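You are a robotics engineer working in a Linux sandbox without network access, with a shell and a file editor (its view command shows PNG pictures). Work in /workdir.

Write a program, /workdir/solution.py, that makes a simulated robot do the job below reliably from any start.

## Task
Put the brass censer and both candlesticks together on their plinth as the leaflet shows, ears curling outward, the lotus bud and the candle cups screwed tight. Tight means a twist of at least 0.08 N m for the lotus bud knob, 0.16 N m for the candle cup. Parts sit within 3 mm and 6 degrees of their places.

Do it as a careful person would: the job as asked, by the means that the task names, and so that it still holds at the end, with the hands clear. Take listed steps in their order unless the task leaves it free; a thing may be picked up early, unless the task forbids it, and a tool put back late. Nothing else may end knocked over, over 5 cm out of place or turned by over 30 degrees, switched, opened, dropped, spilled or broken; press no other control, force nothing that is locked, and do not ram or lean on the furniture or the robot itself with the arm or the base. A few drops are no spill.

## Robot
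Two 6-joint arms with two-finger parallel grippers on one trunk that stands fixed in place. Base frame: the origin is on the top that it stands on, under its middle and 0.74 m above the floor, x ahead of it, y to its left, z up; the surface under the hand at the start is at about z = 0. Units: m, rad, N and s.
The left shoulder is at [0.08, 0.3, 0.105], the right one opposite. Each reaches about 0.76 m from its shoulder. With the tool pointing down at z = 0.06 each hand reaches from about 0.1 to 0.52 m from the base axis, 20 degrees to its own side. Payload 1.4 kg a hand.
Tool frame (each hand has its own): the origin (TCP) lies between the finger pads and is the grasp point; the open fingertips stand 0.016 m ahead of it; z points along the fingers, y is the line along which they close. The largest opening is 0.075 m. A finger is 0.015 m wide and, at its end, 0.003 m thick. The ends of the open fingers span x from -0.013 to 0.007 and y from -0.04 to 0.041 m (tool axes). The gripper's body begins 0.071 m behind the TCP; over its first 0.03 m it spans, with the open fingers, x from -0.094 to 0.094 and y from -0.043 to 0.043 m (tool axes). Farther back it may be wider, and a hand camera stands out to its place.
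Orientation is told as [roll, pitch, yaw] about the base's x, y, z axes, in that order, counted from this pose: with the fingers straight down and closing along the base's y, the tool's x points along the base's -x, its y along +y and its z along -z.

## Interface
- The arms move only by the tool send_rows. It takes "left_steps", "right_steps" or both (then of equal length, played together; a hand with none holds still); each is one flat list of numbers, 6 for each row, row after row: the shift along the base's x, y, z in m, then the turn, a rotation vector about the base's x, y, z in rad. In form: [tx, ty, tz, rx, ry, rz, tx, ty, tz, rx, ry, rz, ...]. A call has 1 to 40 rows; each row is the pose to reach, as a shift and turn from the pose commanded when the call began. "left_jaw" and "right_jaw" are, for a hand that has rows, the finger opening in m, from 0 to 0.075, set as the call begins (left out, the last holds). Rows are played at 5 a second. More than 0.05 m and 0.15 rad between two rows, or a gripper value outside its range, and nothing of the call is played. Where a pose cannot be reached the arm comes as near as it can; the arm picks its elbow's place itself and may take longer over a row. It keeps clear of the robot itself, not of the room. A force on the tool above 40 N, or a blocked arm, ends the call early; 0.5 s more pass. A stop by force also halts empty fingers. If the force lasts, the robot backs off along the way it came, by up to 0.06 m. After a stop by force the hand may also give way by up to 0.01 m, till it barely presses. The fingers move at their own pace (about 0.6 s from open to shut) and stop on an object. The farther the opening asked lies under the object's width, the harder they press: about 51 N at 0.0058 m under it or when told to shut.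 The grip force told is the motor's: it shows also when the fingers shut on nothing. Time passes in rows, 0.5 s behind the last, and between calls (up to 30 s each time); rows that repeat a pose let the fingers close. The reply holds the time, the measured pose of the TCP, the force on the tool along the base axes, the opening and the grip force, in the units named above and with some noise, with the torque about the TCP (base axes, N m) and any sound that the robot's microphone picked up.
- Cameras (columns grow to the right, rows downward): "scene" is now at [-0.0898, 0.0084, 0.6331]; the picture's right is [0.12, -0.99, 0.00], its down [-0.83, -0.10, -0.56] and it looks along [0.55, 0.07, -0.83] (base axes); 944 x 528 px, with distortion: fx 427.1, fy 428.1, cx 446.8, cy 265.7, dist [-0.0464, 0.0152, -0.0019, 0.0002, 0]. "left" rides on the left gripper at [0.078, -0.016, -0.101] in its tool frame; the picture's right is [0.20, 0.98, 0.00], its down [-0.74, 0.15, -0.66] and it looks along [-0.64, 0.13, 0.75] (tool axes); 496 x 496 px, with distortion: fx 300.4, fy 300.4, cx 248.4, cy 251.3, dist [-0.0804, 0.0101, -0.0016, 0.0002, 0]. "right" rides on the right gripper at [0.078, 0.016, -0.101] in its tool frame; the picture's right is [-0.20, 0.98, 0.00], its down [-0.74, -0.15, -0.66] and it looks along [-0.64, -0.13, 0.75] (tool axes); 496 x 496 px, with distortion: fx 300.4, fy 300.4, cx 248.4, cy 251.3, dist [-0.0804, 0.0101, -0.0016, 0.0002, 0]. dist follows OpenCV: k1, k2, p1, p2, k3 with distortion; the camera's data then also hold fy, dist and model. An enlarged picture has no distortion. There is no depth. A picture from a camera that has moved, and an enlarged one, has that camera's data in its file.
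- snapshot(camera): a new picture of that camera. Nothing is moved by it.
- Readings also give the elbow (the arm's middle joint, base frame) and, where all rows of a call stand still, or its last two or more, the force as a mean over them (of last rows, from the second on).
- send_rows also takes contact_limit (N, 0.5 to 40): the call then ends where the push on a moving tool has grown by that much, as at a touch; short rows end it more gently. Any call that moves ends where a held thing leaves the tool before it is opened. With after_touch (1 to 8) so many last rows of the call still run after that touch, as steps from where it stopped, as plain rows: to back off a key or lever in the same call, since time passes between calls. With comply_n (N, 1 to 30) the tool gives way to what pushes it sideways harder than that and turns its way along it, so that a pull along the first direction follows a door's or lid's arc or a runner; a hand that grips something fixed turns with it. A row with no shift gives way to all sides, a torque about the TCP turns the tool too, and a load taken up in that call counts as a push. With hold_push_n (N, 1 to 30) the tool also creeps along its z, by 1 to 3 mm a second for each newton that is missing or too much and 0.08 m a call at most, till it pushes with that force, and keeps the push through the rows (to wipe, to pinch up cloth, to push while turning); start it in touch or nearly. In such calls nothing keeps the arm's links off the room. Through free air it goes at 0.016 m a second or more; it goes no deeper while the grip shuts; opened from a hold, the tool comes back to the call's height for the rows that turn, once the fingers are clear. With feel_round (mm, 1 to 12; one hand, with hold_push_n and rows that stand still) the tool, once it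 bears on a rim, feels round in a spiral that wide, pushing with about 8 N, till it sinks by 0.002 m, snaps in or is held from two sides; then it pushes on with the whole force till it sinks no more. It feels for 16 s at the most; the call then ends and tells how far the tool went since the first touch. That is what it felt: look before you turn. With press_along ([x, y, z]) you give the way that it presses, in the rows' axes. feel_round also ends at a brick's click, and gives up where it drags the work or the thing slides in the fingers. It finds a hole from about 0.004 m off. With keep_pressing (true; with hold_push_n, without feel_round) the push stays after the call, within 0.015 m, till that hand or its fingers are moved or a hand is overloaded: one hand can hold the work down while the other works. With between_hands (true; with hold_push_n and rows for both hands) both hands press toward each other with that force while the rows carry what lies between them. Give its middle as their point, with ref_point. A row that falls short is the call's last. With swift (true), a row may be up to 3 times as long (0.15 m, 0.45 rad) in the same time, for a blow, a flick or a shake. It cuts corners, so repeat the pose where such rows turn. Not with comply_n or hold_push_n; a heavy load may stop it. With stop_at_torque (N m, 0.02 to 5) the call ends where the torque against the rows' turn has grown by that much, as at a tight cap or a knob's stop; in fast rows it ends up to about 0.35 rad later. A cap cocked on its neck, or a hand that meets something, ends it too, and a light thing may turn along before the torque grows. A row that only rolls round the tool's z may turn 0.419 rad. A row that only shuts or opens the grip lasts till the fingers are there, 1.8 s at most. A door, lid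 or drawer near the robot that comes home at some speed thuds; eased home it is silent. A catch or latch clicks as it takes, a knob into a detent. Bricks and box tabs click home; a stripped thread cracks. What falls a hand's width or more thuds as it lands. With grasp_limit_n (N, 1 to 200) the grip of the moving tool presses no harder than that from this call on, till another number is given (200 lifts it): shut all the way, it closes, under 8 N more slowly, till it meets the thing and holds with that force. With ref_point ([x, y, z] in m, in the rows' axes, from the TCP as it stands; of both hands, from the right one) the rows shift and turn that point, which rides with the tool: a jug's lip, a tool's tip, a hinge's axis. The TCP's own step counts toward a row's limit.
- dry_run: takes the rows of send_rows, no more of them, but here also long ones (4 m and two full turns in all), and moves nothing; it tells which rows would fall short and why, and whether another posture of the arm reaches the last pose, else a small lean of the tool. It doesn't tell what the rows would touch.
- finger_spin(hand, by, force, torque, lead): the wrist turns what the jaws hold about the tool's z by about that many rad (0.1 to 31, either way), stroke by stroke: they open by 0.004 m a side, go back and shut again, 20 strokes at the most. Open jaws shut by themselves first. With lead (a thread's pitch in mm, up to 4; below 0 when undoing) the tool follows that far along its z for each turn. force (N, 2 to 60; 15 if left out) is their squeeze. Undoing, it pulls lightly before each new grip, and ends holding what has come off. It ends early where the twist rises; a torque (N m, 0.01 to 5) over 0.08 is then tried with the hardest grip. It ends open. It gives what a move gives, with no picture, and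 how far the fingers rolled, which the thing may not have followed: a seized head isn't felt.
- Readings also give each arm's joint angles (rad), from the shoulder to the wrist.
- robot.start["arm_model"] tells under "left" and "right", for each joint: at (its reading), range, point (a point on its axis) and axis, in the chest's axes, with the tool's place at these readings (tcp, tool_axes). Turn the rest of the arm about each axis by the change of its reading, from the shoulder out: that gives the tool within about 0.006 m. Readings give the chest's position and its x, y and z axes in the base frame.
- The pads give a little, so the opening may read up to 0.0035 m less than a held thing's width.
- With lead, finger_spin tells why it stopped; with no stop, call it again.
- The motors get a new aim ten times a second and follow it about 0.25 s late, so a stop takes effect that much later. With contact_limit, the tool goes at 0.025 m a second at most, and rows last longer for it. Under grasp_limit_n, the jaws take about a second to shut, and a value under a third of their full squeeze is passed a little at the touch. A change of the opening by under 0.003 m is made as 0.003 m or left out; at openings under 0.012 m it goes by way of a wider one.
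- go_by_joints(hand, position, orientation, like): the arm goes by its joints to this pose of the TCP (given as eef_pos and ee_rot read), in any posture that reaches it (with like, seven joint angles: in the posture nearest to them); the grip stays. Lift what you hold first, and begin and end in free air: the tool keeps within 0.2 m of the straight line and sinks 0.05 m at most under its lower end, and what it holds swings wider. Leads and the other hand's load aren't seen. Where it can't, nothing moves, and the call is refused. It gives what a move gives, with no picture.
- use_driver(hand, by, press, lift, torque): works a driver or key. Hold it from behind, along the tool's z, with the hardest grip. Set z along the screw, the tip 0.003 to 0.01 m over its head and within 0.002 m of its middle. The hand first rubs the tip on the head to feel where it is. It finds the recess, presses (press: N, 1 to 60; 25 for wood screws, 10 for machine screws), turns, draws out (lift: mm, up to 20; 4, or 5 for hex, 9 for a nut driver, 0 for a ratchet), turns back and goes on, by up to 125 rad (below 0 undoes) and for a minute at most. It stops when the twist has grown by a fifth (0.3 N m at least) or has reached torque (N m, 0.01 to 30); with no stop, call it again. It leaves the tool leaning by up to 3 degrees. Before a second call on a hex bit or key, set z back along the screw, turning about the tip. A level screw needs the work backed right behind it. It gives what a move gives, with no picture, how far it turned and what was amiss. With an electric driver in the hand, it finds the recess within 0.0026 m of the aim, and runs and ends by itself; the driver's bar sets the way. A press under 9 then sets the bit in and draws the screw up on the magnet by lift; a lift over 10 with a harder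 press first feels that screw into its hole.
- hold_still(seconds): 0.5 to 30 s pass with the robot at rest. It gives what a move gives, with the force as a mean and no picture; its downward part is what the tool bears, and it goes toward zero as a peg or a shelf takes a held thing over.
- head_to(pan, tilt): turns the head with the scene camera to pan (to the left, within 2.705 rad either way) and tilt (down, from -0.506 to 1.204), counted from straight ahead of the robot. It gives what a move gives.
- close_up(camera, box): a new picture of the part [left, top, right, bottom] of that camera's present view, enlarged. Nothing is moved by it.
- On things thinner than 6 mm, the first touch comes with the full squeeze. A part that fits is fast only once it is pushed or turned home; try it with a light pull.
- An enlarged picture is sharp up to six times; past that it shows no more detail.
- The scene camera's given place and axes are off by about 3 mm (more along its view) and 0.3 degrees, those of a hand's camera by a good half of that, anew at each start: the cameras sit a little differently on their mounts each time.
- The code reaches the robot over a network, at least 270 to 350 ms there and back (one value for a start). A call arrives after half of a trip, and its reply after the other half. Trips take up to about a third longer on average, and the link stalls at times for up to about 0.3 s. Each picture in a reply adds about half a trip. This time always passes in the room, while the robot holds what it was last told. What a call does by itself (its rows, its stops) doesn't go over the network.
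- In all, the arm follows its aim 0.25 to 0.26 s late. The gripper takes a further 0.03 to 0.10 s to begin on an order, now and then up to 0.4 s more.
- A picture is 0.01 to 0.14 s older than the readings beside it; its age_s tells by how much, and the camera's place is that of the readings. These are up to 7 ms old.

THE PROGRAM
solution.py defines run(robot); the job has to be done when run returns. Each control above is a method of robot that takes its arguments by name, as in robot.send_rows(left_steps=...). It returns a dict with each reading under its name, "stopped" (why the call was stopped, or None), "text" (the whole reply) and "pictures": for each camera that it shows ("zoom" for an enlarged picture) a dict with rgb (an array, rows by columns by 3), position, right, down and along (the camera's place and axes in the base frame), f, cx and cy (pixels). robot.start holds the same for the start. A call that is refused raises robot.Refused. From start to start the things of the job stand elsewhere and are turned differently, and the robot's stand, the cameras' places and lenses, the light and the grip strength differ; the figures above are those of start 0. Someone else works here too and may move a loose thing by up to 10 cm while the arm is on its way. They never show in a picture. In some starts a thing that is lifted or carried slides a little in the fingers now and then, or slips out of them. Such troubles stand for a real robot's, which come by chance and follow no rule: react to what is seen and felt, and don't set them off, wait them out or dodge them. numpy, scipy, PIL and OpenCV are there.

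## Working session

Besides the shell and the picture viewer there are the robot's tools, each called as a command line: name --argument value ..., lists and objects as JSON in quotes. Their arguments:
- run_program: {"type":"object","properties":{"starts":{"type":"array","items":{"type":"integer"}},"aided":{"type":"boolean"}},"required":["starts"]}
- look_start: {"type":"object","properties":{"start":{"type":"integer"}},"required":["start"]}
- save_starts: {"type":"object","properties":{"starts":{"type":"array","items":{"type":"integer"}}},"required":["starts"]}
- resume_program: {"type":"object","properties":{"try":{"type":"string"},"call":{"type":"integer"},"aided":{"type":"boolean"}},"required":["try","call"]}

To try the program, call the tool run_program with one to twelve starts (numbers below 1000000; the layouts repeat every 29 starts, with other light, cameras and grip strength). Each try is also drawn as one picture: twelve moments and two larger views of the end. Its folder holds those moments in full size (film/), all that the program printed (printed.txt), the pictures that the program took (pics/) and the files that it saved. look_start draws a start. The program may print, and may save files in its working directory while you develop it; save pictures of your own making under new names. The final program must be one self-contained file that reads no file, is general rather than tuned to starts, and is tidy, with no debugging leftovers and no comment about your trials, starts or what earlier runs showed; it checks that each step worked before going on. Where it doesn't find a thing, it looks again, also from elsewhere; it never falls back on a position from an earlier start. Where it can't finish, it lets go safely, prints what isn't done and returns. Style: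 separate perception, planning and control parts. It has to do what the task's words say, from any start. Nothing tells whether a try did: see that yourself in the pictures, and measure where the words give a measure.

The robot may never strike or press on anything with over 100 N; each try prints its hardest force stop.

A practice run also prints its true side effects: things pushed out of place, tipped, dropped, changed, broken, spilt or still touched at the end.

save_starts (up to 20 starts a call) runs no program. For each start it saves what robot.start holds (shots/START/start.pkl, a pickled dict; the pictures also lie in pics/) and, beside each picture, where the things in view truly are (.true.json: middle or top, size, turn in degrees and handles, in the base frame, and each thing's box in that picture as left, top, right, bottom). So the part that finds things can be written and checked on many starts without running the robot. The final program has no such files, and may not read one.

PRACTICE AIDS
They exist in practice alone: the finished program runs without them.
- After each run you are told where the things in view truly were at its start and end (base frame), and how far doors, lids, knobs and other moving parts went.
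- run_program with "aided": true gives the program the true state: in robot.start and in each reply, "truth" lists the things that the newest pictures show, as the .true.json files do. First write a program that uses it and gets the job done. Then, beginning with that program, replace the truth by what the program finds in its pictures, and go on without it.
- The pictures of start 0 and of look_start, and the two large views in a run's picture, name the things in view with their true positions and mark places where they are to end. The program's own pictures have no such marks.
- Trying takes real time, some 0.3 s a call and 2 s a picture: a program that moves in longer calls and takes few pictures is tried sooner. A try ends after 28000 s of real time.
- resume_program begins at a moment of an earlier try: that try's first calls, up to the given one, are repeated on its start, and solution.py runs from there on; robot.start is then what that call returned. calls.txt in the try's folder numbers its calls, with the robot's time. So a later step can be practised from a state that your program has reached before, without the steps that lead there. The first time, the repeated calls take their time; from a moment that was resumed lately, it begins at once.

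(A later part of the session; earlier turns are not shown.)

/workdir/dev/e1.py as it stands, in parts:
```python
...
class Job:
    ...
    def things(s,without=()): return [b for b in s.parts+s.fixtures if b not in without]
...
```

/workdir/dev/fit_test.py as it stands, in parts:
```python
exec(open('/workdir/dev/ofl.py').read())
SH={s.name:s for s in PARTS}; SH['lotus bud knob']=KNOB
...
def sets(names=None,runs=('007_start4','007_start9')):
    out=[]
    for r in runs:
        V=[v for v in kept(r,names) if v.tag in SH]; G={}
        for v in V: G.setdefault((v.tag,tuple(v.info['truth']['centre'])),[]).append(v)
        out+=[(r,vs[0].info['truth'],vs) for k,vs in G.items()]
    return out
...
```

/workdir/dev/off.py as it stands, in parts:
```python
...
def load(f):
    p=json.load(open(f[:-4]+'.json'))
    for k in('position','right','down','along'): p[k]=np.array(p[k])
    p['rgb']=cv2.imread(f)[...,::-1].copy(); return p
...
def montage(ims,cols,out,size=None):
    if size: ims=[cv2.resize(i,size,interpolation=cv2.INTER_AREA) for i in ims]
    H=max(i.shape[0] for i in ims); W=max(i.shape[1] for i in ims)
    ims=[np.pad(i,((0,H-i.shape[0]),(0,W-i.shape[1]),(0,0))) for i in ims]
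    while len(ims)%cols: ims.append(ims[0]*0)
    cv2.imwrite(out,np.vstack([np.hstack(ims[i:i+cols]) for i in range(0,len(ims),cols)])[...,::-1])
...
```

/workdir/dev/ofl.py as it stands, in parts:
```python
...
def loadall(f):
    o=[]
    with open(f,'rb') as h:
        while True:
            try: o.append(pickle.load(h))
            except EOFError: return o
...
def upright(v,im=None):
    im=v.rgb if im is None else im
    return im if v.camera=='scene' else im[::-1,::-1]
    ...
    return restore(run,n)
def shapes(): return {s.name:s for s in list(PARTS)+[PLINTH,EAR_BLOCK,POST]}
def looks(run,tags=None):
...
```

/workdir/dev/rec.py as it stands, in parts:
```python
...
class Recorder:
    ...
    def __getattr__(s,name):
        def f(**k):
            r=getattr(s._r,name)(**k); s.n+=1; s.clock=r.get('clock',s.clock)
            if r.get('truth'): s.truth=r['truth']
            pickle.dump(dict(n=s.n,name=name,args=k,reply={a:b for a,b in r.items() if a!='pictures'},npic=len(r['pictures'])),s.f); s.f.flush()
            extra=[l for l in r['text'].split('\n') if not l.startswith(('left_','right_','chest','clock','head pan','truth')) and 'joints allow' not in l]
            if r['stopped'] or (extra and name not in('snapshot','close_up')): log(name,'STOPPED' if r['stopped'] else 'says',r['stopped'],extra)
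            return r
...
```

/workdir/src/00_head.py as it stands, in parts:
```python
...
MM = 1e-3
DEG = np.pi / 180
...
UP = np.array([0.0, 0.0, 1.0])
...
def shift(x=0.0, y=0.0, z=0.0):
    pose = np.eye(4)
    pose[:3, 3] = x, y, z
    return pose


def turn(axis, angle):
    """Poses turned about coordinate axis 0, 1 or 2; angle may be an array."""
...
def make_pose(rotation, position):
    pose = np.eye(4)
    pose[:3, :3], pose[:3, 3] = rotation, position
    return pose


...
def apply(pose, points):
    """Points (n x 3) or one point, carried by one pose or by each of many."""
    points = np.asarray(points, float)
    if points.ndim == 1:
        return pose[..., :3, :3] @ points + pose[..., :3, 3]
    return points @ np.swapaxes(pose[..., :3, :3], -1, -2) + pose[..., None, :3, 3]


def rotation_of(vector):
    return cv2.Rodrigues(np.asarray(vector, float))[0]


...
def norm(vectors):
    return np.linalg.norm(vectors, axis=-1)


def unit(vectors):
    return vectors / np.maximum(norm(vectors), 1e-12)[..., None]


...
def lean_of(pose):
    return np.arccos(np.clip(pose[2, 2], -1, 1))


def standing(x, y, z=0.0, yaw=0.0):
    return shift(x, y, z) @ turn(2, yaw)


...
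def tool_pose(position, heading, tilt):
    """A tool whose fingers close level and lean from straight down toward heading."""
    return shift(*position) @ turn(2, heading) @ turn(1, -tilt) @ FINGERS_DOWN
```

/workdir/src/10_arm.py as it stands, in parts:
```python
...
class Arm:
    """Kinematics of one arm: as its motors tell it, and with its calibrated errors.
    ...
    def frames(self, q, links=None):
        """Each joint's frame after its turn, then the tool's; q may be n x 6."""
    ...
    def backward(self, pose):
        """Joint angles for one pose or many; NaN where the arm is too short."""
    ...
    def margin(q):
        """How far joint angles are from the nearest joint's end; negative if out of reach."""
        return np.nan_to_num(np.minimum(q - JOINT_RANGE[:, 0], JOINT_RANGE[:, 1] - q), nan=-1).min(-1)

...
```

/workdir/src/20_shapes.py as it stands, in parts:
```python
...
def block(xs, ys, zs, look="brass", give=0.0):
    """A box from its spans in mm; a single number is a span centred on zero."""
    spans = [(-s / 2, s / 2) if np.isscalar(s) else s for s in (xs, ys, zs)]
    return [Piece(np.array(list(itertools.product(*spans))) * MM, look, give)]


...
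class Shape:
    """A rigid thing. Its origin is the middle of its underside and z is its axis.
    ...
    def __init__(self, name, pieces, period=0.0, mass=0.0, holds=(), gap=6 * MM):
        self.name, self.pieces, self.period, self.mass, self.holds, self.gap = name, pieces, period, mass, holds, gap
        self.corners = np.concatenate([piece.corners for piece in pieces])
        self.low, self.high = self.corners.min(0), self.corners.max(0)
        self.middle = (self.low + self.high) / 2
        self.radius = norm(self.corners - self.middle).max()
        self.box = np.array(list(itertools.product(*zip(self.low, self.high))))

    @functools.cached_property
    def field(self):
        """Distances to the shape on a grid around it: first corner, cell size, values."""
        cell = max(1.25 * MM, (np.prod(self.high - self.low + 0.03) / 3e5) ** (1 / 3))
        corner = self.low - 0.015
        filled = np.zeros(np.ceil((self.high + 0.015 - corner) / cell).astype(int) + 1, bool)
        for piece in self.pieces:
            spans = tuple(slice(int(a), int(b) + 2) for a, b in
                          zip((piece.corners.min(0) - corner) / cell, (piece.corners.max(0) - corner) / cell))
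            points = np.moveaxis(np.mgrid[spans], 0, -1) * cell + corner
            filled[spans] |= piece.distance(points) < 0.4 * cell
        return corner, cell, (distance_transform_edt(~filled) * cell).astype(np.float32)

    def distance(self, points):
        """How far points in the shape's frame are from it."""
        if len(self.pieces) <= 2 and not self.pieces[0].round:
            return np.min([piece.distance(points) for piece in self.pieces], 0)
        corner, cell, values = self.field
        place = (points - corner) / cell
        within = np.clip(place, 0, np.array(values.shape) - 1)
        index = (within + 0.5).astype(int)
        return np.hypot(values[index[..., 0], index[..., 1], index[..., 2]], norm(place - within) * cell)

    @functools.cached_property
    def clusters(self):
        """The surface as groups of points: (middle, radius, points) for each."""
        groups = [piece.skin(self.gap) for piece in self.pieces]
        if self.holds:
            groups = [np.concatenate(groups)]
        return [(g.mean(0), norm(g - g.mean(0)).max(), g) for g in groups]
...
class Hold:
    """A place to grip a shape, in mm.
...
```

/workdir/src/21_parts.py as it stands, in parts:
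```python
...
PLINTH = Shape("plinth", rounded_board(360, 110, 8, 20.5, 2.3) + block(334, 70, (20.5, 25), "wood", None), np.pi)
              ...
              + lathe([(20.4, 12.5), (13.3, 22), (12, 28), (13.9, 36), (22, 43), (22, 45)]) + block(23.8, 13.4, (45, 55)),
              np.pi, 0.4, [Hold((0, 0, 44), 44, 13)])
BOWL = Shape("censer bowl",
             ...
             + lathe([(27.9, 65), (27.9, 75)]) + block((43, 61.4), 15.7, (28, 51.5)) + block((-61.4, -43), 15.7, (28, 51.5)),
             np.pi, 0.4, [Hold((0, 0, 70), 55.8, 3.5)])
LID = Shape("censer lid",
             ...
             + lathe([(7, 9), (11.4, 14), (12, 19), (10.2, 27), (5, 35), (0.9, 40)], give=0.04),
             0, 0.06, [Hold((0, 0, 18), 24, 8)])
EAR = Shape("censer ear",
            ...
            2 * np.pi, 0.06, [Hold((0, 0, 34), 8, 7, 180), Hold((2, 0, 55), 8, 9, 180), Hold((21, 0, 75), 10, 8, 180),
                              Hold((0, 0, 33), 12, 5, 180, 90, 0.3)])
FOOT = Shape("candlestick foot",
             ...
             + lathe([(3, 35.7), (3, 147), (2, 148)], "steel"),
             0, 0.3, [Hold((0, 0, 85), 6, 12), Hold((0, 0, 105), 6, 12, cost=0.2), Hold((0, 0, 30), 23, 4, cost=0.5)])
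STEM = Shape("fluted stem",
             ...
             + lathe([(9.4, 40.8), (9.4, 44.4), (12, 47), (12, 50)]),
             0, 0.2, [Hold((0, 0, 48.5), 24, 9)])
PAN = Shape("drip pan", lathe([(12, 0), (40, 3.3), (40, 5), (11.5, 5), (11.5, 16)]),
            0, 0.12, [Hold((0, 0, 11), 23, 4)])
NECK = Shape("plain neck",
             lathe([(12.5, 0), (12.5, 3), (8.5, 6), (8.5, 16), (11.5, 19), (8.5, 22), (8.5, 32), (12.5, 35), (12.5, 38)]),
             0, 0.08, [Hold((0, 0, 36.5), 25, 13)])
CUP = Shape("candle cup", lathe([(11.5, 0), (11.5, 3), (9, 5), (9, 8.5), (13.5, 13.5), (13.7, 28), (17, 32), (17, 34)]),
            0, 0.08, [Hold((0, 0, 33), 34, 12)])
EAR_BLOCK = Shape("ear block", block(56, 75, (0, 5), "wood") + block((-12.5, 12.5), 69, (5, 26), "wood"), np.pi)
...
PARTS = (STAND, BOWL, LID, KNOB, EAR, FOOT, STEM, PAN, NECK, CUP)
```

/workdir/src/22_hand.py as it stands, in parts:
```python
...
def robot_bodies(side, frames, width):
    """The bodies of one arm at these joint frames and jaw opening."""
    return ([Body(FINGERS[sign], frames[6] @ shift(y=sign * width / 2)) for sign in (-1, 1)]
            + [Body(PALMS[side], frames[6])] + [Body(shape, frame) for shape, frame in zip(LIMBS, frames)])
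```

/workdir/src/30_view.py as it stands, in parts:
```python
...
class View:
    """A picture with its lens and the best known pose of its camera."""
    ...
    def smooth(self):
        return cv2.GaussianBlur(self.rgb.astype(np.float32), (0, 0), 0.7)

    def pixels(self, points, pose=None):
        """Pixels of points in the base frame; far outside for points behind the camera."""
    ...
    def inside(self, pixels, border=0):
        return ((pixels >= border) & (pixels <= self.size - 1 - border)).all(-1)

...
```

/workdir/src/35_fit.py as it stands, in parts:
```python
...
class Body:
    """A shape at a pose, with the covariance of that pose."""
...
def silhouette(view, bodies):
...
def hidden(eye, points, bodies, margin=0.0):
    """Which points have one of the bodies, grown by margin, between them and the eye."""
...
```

```bash
cd /workdir && cat > /tmp/m.py <<'EOF'
exec(open('/workdir/dev/fit_test.py').read().split("if __name__")[0])
X,Y=np.meshgrid(np.arange(0.1,0.5,0.01),np.arange(-0.45,0.45,0.01)); P=np.c_[X.ravel(),Y.ravel(),0*X.ravel()]
for i in range(29):
    row=[]
    for c in('scene','left','right'):
        v=View(load(f'/workdir/shots/{i}/pics/000_{c}.png'),c); u=v.pixels(P); u=u[v.inside(u,2)].astype(int); C=v.smooth[u[:,1],u[:,0]]
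        m=np.median(C,0); ch=np.median(C/C.mean(1,keepdims=True),0); row.append(f"{m.mean():4.0f} {ch.round(2)}")
        if c=='scene':
            T=things(i); p=[t for t in T if 'plinth' in t['name']][0]; pl=Body(PLINTH,standing(*p['centre'][:2],0,np.radians(p['yaw'])))
            W=v.smooth[silhouette(v,[pl])>0]; W=W[W.mean(1)<np.percentile(W.mean(1),60)]; ex=f"plinth {np.median(W,0).round()} f={v.focal[0]:.0f}"
    print(i,*row,ex)
EOF
python3 /tmp/m.py
```

```text
0  100 [0.95 1.02 1.03]  100 [0.91 1.02 1.07]  104 [0.93 1.02 1.05] plinth [85. 58. 51.] f=427
1  102 [0.92 1.02 1.06]  120 [0.9  1.02 1.08]   98 [0.94 1.01 1.05] plinth [78. 53. 46.] f=465
2   99 [0.94 1.02 1.04]   97 [0.96 1.01 1.03]  114 [0.93 1.02 1.05] plinth [75. 50. 43.] f=376
3  101 [0.91 1.02 1.08]   90 [0.8  1.03 1.17]  115 [0.93 1.01 1.05] plinth [77. 54. 49.] f=344
4  112 [0.94 1.02 1.05]  109 [0.96 1.01 1.03]  120 [0.91 1.02 1.07] plinth [84. 56. 50.] f=465
5  114 [0.9  1.02 1.08]  101 [0.92 1.02 1.06]  106 [0.94 1.02 1.04] plinth [85. 60. 54.] f=403
6  104 [0.92 1.02 1.06]  116 [0.95 1.02 1.03]   99 [0.92 1.03 1.05] plinth [82. 56. 51.] f=397
7  114 [0.94 1.02 1.04]  112 [0.95 1.02 1.03]   94 [0.97 1.02 1.01] plinth [84. 55. 47.] f=358
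8   98 [0.93 1.02 1.05]  119 [0.91 1.02 1.07]  111 [0.99 1.02 0.99] plinth [82. 59. 53.] f=366
9   99 [0.93 1.02 1.05]  117 [0.88 1.03 1.1 ]  103 [0.92 1.02 1.06] plinth [79. 53. 47.] f=353
10   98 [0.95 1.02 1.03]  105 [0.89 1.02 1.08]  110 [0.88 1.02 1.09] plinth [82. 57. 50.] f=436
11  105 [0.91 1.02 1.08]  122 [0.93 1.02 1.05]  117 [0.9  1.03 1.07] plinth [76. 52. 46.] f=411
12  109 [0.83 1.03 1.15]   88 [0.91 1.03 1.06]  103 [0.98 1.02 1.01] plinth [77. 61. 60.] f=468
13   95 [0.91 1.02 1.07]  126 [0.92 1.02 1.06]  113 [0.91 1.02 1.07] plinth [72. 48. 43.] f=371
14   99 [0.89 1.03 1.08]  112 [0.98 1.01 1.01]  104 [0.9  1.02 1.08] plinth [90. 70. 66.] f=412
15   92 [0.93 1.01 1.06]  123 [0.96 1.01 1.03]   98 [0.92 1.02 1.06] plinth [72. 50. 45.] f=396
16  103 [0.93 1.02 1.05]  117 [0.94 1.02 1.05]  111 [0.95 1.02 1.03] plinth [81. 56. 49.] f=375
17   88 [0.92 1.01 1.06]  104 [0.92 1.02 1.06]  108 [0.96 1.01 1.03] plinth [65. 43. 38.] f=401
18   90 [0.91 1.01 1.07]   96 [0.95 1.01 1.04]  106 [0.9  1.02 1.08] plinth [67. 46. 41.] f=349
19  105 [0.92 1.02 1.06]  118 [0.92 1.02 1.06]  106 [0.95 1.01 1.04] plinth [80. 55. 48.] f=446
20  105 [0.94 1.01 1.05]  109 [0.96 1.01 1.03]  109 [0.93 1.01 1.06] plinth [82. 56. 50.] f=385
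21   92 [0.9  1.02 1.08]  106 [0.94 1.02 1.04]  114 [0.9  1.02 1.08] plinth [69. 48. 44.] f=453
22  104 [0.9  1.02 1.07]   95 [0.91 1.02 1.08]  106 [0.95 1.01 1.04] plinth [81. 58. 52.] f=352
23  102 [0.9  1.02 1.08]  100 [0.91 1.01 1.08]  108 [0.93 1.02 1.05] plinth [79. 57. 52.] f=428
24  122 [0.99 1.01 0.99]  105 [0.96 1.01 1.03]  119 [0.93 1.02 1.05] plinth [103.  65.  55.] f=393
25  103 [0.94 1.01 1.05]  114 [0.93 1.02 1.06]  109 [1.03 1.01 0.96] plinth [80. 54. 48.] f=469
26   90 [0.9  1.02 1.08]   97 [0.92 1.02 1.06]   90 [0.92 1.02 1.06] plinth [69. 48. 44.] f=343
27   97 [0.91 1.02 1.07]   95 [1.02 1.   0.99]  121 [0.93 1.02 1.06] plinth [75. 52. 47.] f=453
28  105 [0.96 1.02 1.02]  105 [0.96 1.   1.04]   95 [0.91 1.02 1.07] plinth [84. 56. 48.] f=353
```

```bash
cd /workdir && cat > /tmp/m.py <<'EOF'
exec(open('/workdir/dev/fit_test.py').read().split("if __name__")[0])
ims=[]
for r,t,vs in sets(['censer ear']):
    print(r,t['centre'],t['yaw'],[(v.camera,v.size.tolist(),round(v.focal[0])) for v in vs])
    for v in vs: ims.append(upright(v,(255*(v.rgb/255.)**0.75).astype(np.uint8)))
montage(ims[:10],5,'/tmp/a.png',(380,380))
EOF
python3 /tmp/m.py
```

```text
007_start4 [0.246, -0.132, 0.048] -100.0 [('scene', [944, 523], 2751)]
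007_start4 [0.29, -0.14, 0.048] -100.0 [('scene', [944, 523], 2759)]
007_start9 [0.295, -0.25, 0.048] -79.0 [('scene', [944, 523], 2078)]
007_start9 [0.339, -0.242, 0.048] -79.0 [('scene', [944, 523], 2084)]
```

View /tmp/a.png

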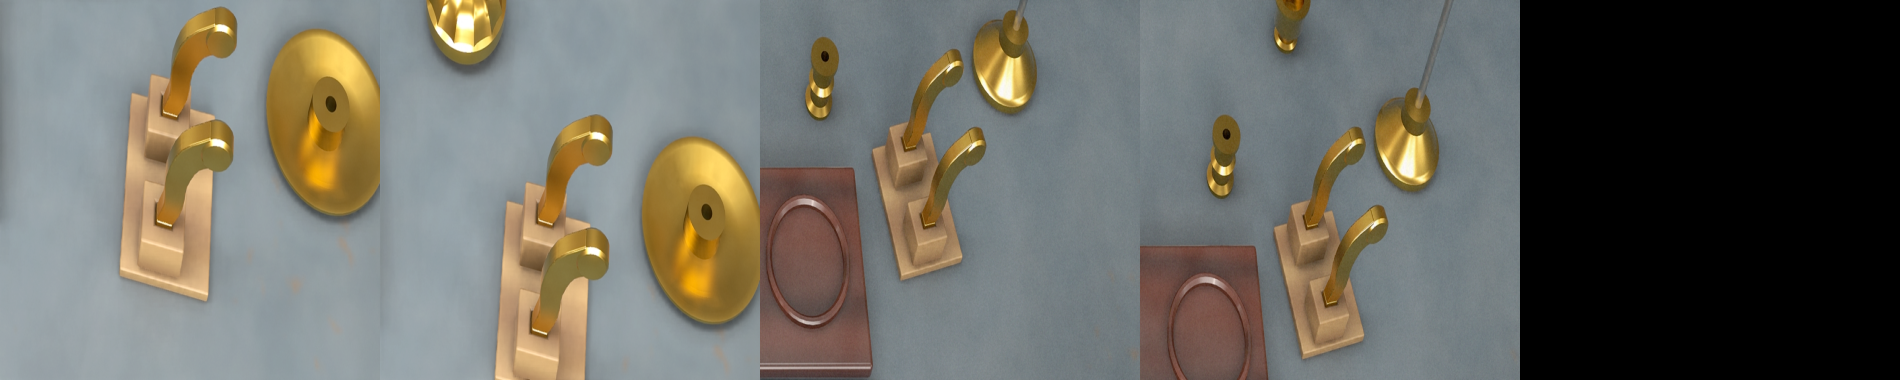

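```bash
cd /workdir && cat > /tmp/m.py <<'EOF'
exec(open('/workdir/dev/ofl.py').read())
for f in glob.glob('cache/*.pkl'):
    L=pickle.load(open(f,'rb'))['land']; k=(abs(L[:,2])<0.008)&(L[:,0]>-0.05)&(L[:,0]<0.7)&(abs(L[:,1])<0.8); P=L[k]
    b=(L[:,2]>0.04)&(L[:,2]<0.3)&(L[:,0]>0.3)&(L[:,0]<0.85)&(abs(L[:,1])<0.8)
    print(len(L),k.sum(),np.percentile(P[:,2]*1000,[10,25,50,75,90]).round(1),P.std(0).round(2),'board',b.sum())
import re
seen=set()
for f in glob.glob('runs/*/rec.pkl'):
    for r in loadall(f):
        for l in r['reply']['text'].split('\n'):
            if l.startswith(('left_','right_','chest','clock','head pan','truth')): continue
            k=re.sub(r'[-\d.]+','#',l)[:60]
            if k not in seen: seen.add(k); print(r['name'],'|',l[:420])
print(sorted(r['reply'].keys()))
EOF
python3 /tmp/m.py
cat > /tmp/m2.py <<'EOF'
exec(open('/workdir/dev/ofl.py').read())
X,Y=np.meshgrid(np.arange(0.0,0.64,0.01),np.arange(0.1,0.8,0.01)); P=np.c_[X.ravel(),Y.ravel(),0*X.ravel()+0.015]; arm=Arm('left'); r=norm(P[:,:2]-arm.base[:2]); P=P[(r>0.14)&(r<0.6)]
eye=np.array([-0.09,0.0,0.633]); C=[]
for h in(-0.3,0,0.3,0.6,1.0,1.3,1.6,1.9):
  for rad,z,t in((0.2,0.27,0.7),(0.29,0.27,0.7),(0.29,0.35,1.0),(0.4,0.27,0.7),(0.5,0.3,1.1)):
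    q=arm.backward(tool_pose([0.06+rad*np.cos(h),0.3+rad*np.sin(h),z],h,t))
    if arm.margin(q)>0.1: C.append(((h,rad,z,t),q.round(2),hidden(eye,P,robot_bodies('left',arm.frames(q),0.075),0.008)))
for c in sorted(C,key=lambda c:c[2].mean())[:4]: print(c[0],c[1],c[2].mean().round(3))
R=sorted([((a[2]&b[2]).mean(),a[0],b[0],a[2].mean().round(2),b[2].mean().round(2)) for a,b in itertools.combinations(C,2)])
for r in R[:4]: print(r)
for r in [r for r in R if (1.3,0.29,0.27,0.7) in r[1:3]][:3]: print(r)
EOF
python3 /tmp/m2.py
```

```text
569 9 [0.4 1.3 2.  3.8 6. ] [0.04 0.16 0.  ] board 465
574 16 [-2.1  1.9  4.   4.8  5.2] [0.05 0.11 0.  ] board 475
519 13 [0.2 2.3 4.6 6.1 7.2] [0.07 0.19 0.  ] board 411
send_rows | right joints allow a turn about the tool's z of: [3.665, -0.524]
snapshot | taken
send_rows | right hand out of reach, approached as far as the arm can: row 6 (row 6: the arm would meet the robot's body; short by 0.005 m and 0.07 rad)
send_rows | stopped in row 6 (right hand): the held thing left the tool; the commanded pose is now the measured one
(1.3, 0.5, 0.3, 1.1) [-1.3   0.18  1.29  0.57  1.57 -0.  ] 0.198
(1.3, 0.4, 0.27, 0.7) [-1.3   0.13  1.21  1.11  1.57 -0.  ] 0.205
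(1.6, 0.5, 0.3, 1.1) [-1.6   0.18  1.29  0.57  1.57 -0.  ] 0.21
(1.0, 0.5, 0.3, 1.1) [-1.    0.18  1.29  0.57  1.57  0.  ] 0.219
(np.float64(0.048017264634475317), (-0.3, 0.5, 0.3, 1.1), (1.9, 0.5, 0.3, 1.1), np.float64(0.32), np.float64(0.23))
(np.float64(0.0517939034259509), (-0.3, 0.29, 0.35, 1.0), (0, 0.5, 0.3, 1.1), np.float64(0.29), np.float64(0.31))
(np.float64(0.05611006204478015), (-0.3, 0.29, 0.35, 1.0), (-0.3, 0.4, 0.27, 0.7), np.float64(0.29), np.float64(0.33))
(np.float64(0.05988670083625573), (-0.3, 0.29, 0.35, 1.0), (-0.3, 0.5, 0.3, 1.1), np.float64(0.29), np.float64(0.32))
(np.float64(0.13730779606150526), (-0.3, 0.29, 0.35, 1.0), (1.3, 0.29, 0.27, 0.7), np.float64(0.29), np.float64(0.32))
(np.float64(0.15079579174534663), (0, 0.29, 0.35, 1.0), (1.3, 0.29, 0.27, 0.7), np.float64(0.29), np.float64(0.32))
(np.float64(0.15700026975991369), (-0.3, 0.2, 0.27, 0.7), (1.3, 0.29, 0.27, 0.7), np.float64(0.42), np.float64(0.32))Traceback (most recent call last):
  File "/tmp/m.py", line 10, in <module>
    for l in r['reply']['text'].split('\n'):
             ~^^^^^^^^^
TypeError: list indices must be integers or slices, not str
```

```bash
cd /workdir && cp -r src /tmp/src_ctx2 && python3 - <<'EOF'
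import re
p='/workdir/src/20_shapes.py'; s=open(p).read()
s=s.replace('''        self.box = np.array(list(itertools.product(*zip(self.low, self.high))))

    @functools.cached_property
    def field(self):''','''        self.box = np.array(list(itertools.product(*zip(self.low, self.high))))
        self.look = pieces[0].look

    @functools.cached_property
    def centre(self):
        """About where its weight acts."""
        return np.average([piece.corners.mean(0) for piece in self.pieces], 0,
                          [ConvexHull(piece.corners).volume for piece in self.pieces])

    @functools.cached_property
    def rests(self):
        """The different poses in which it can lie on a level top, its centre over the origin."""
        arms = self.corners - self.centre
        rocking = rotation_of([0.02, 0.03, 0.01]) @ np.array(list(itertools.product((-1, 1), repeat=3))).T * 1.5 * DEG
        downs = []
        for down in sorted(ConvexHull(self.corners).equations[:, :3], key=lambda normal: normal[2]):
            twins = down * [[1, 1, 1], [-1, -1, 1] if self.period == np.pi else [1, 1, 1]]
            known = any(abs(other[2] - down[2]) < 0.1 if self.period == 0 else (twins @ other).max() > 0.95
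                        for other in downs)
            if not known and (arms @ unit(down + rocking.T).T).max(0).min() > (arms @ down).max() - 0.01 * MM:
                downs.append(down)
        return [make_pose(Rotation.align_vectors([-UP], [down])[0].as_matrix(), UP * (arms @ down).max())
                @ shift(*-self.centre) for down in downs]

    def turned(self, rest, step):
        """A rest turned about the vertical in steps, through all the ways in which it looks different."""
        span = self.period if abs(rest[2, 2]) > 0.999 else 2 * np.pi
        return turn(2, np.arange(0, max(span - 1e-6, 1e-6), step)) @ rest

    @functools.cached_property
    def field(self):''')
open(p,'w').write(s)
p='/workdir/src/21_parts.py'; s=open(p).read()
s=s.replace('np.pi, 0.4, [Hold((0, 0, 44), 44, 13)])','np.pi, 0.37, [Hold((0, 0, 44), 44, 13)])')
s=s.replace('np.pi, 0.4, [Hold((0, 0, 70), 55.8, 3.5)])','np.pi, 0.55, [Hold((0, 0, 70), 55.8, 3.5)])')
s=s.replace('0, 0.06, [Hold((0, 0, 18), 24, 8)])','0, 0.05, [Hold((0, 0, 18), 24, 8)])')
s=s.replace('''Hold((0, 0, 33), 12, 5, 180, 90, 0.3)])''','''Hold((0, 0, 34), 12, 5, 180, 90, 0.3), Hold((0.5, 0, 46), 12, 5, 180, 90, 0.2),
                              Hold((0.5, 0, 46), 12, 2, 180, 90, 0.6)])''')
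s=s.replace('0, 0.3, [Hold((0, 0, 85)','0, 0.27, [Hold((0, 0, 85)')
s=s.replace('0, 0.2, [Hold((0, 0, 48.5), 24, 9)])','0, 0.16, [Hold((0, 0, 48.5), 24, 9), Hold((0, 0, 20), 35.6, 7, cost=0.6)])')
s=s.replace('0, 0.12, [Hold((0, 0, 11), 23, 4)])','0, 0.15, [Hold((0, 0, 11), 23, 4)])')
s=s.replace('[Hold((0, 0, 36.5), 25, 13)])','[Hold((0, 0, 36.5), 25, 13), Hold((0, 0, 21), 24, 7, cost=0.6)])')
s=s.replace('[Hold((0, 0, 33), 34, 12)])','[Hold((0, 0, 33), 34, 12), Hold((0, 0, 26), 33, 7, cost=0.6)])')
s=re.sub(r'EAR_BLOCK = .*\n','EAR_POST = Shape("ear block", block(56, 32, (0, 5), "wood") + block(25, 24, (5, 26), "wood"), np.pi)\n',s)
open(p,'w').write(s)
EOF
sed -i 's/EAR_BLOCK/EAR_POST/g' dev/rec.py dev/ofl.py
cat > /tmp/m.py <<'EOF'
exec(open('/workdir/dev/ofl.py').read())
for s in PARTS:
    t=time.time(); print(s.name,(s.centre*1000).round(1),[(round(lean_of(r)/DEG),tuple((r[2,:2]).round(1).tolist()),round(apply(r,s.centre)[2]*1000)) for r in s.rests],round(time.time()-t,2))
EOF
python3 /tmp/m.py
```

```text
censer stand [ 0.   0.  15.6] [(0, (0.0, 0.0), 16), (90, (-1.0, 0.0), 40), (90, (0.0, 1.0), 28), (116, (0.9, 0.0), 33), (124, (-0.5, 0.6), 35), (124, (0.5, 0.6), 35), (124, (-0.8, -0.3), 35), (124, (-0.8, 0.3), 35), (145, (-0.0, 0.6), 37), (180, (-0.0, 0.0), 39)] 0.01
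censer bowl [-0.  -0.  39.9] [(0, (0.0, 0.0), 40), (33, (-0.5, 0.0), 43), (45, (0.0, -0.7), 39), (54, (-0.3, 0.8), 41), (54, (-0.3, -0.8), 41), (81, (-0.6, 0.8), 43), (81, (0.6, 0.8), 43), (81, (-0.1, -1.0), 43), (90, (-1.0, 0.0), 61), (96, (0.2, -1.0), 43), (96, (-0.4, -0.9), 43), (118, (0.1, -0.9), 41), (118, (0.3, 0.8), 41), (118, (0.5, -0.8), 41), (141, (0.5, -0.3), 45), (141, (-0.5, -0.3), 45), (180, (-0.0, 0.0), 35)] 0.01
censer lid [-0.   0.  14.6] [(0, (0.0, 0.0), 15), (90, (0.2, 1.0), 28), (136, (-0.3, -0.6), 22), (180, (-0.0, 0.0), 28)] 0.02
lotus bud [-0.   0.  17.5] [(0, (0.0, 0.0), 17), (85, (1.0, 0.2), 12), (103, (0.2, 0.9), 12), (180, (-0.0, 0.0), 23)] 0.01
censer ear [ 7.7  0.  49.7] [(0, (0.0, 0.0), 50), (71, (-0.9, 0.0), 13), (86, (-0.2, 1.0), 7), (86, (-0.2, -1.0), 7), (103, (1.0, 0.0), 12), (157, (-0.4, 0.0), 37)] 0.0
candlestick foot [-0.   0.  17.5] [(0, (0.0, 0.0), 17), (101, (0.7, -0.6), 27)] 0.01
fluted stem [-0.   0.  22.8] [(0, (0.0, 0.0), 23), (78, (-1.0, 0.1), 18), (94, (-0.2, -1.0), 17), (102, (1.0, -0.2), 17), (180, (-0.0, 0.0), 27)] 0.01
drip pan [-0.  -0.   4.6] [(0, (0.0, 0.0), 5), (90, (-1.0, -0.1), 40), (180, (-0.0, 0.0), 11)] 0.01
plain neck [-0.  0. 19.] [(0, (0.0, 0.0), 19), (90, (1.0, 0.1), 12), (180, (-0.0, 0.0), 19)] 0.0
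candle cup [-0.   0.  19.8] [(0, (0.0, 0.0), 20), (80, (1.0, 0.1), 15), (180, (-0.0, 0.0), 14)] 0.01
```

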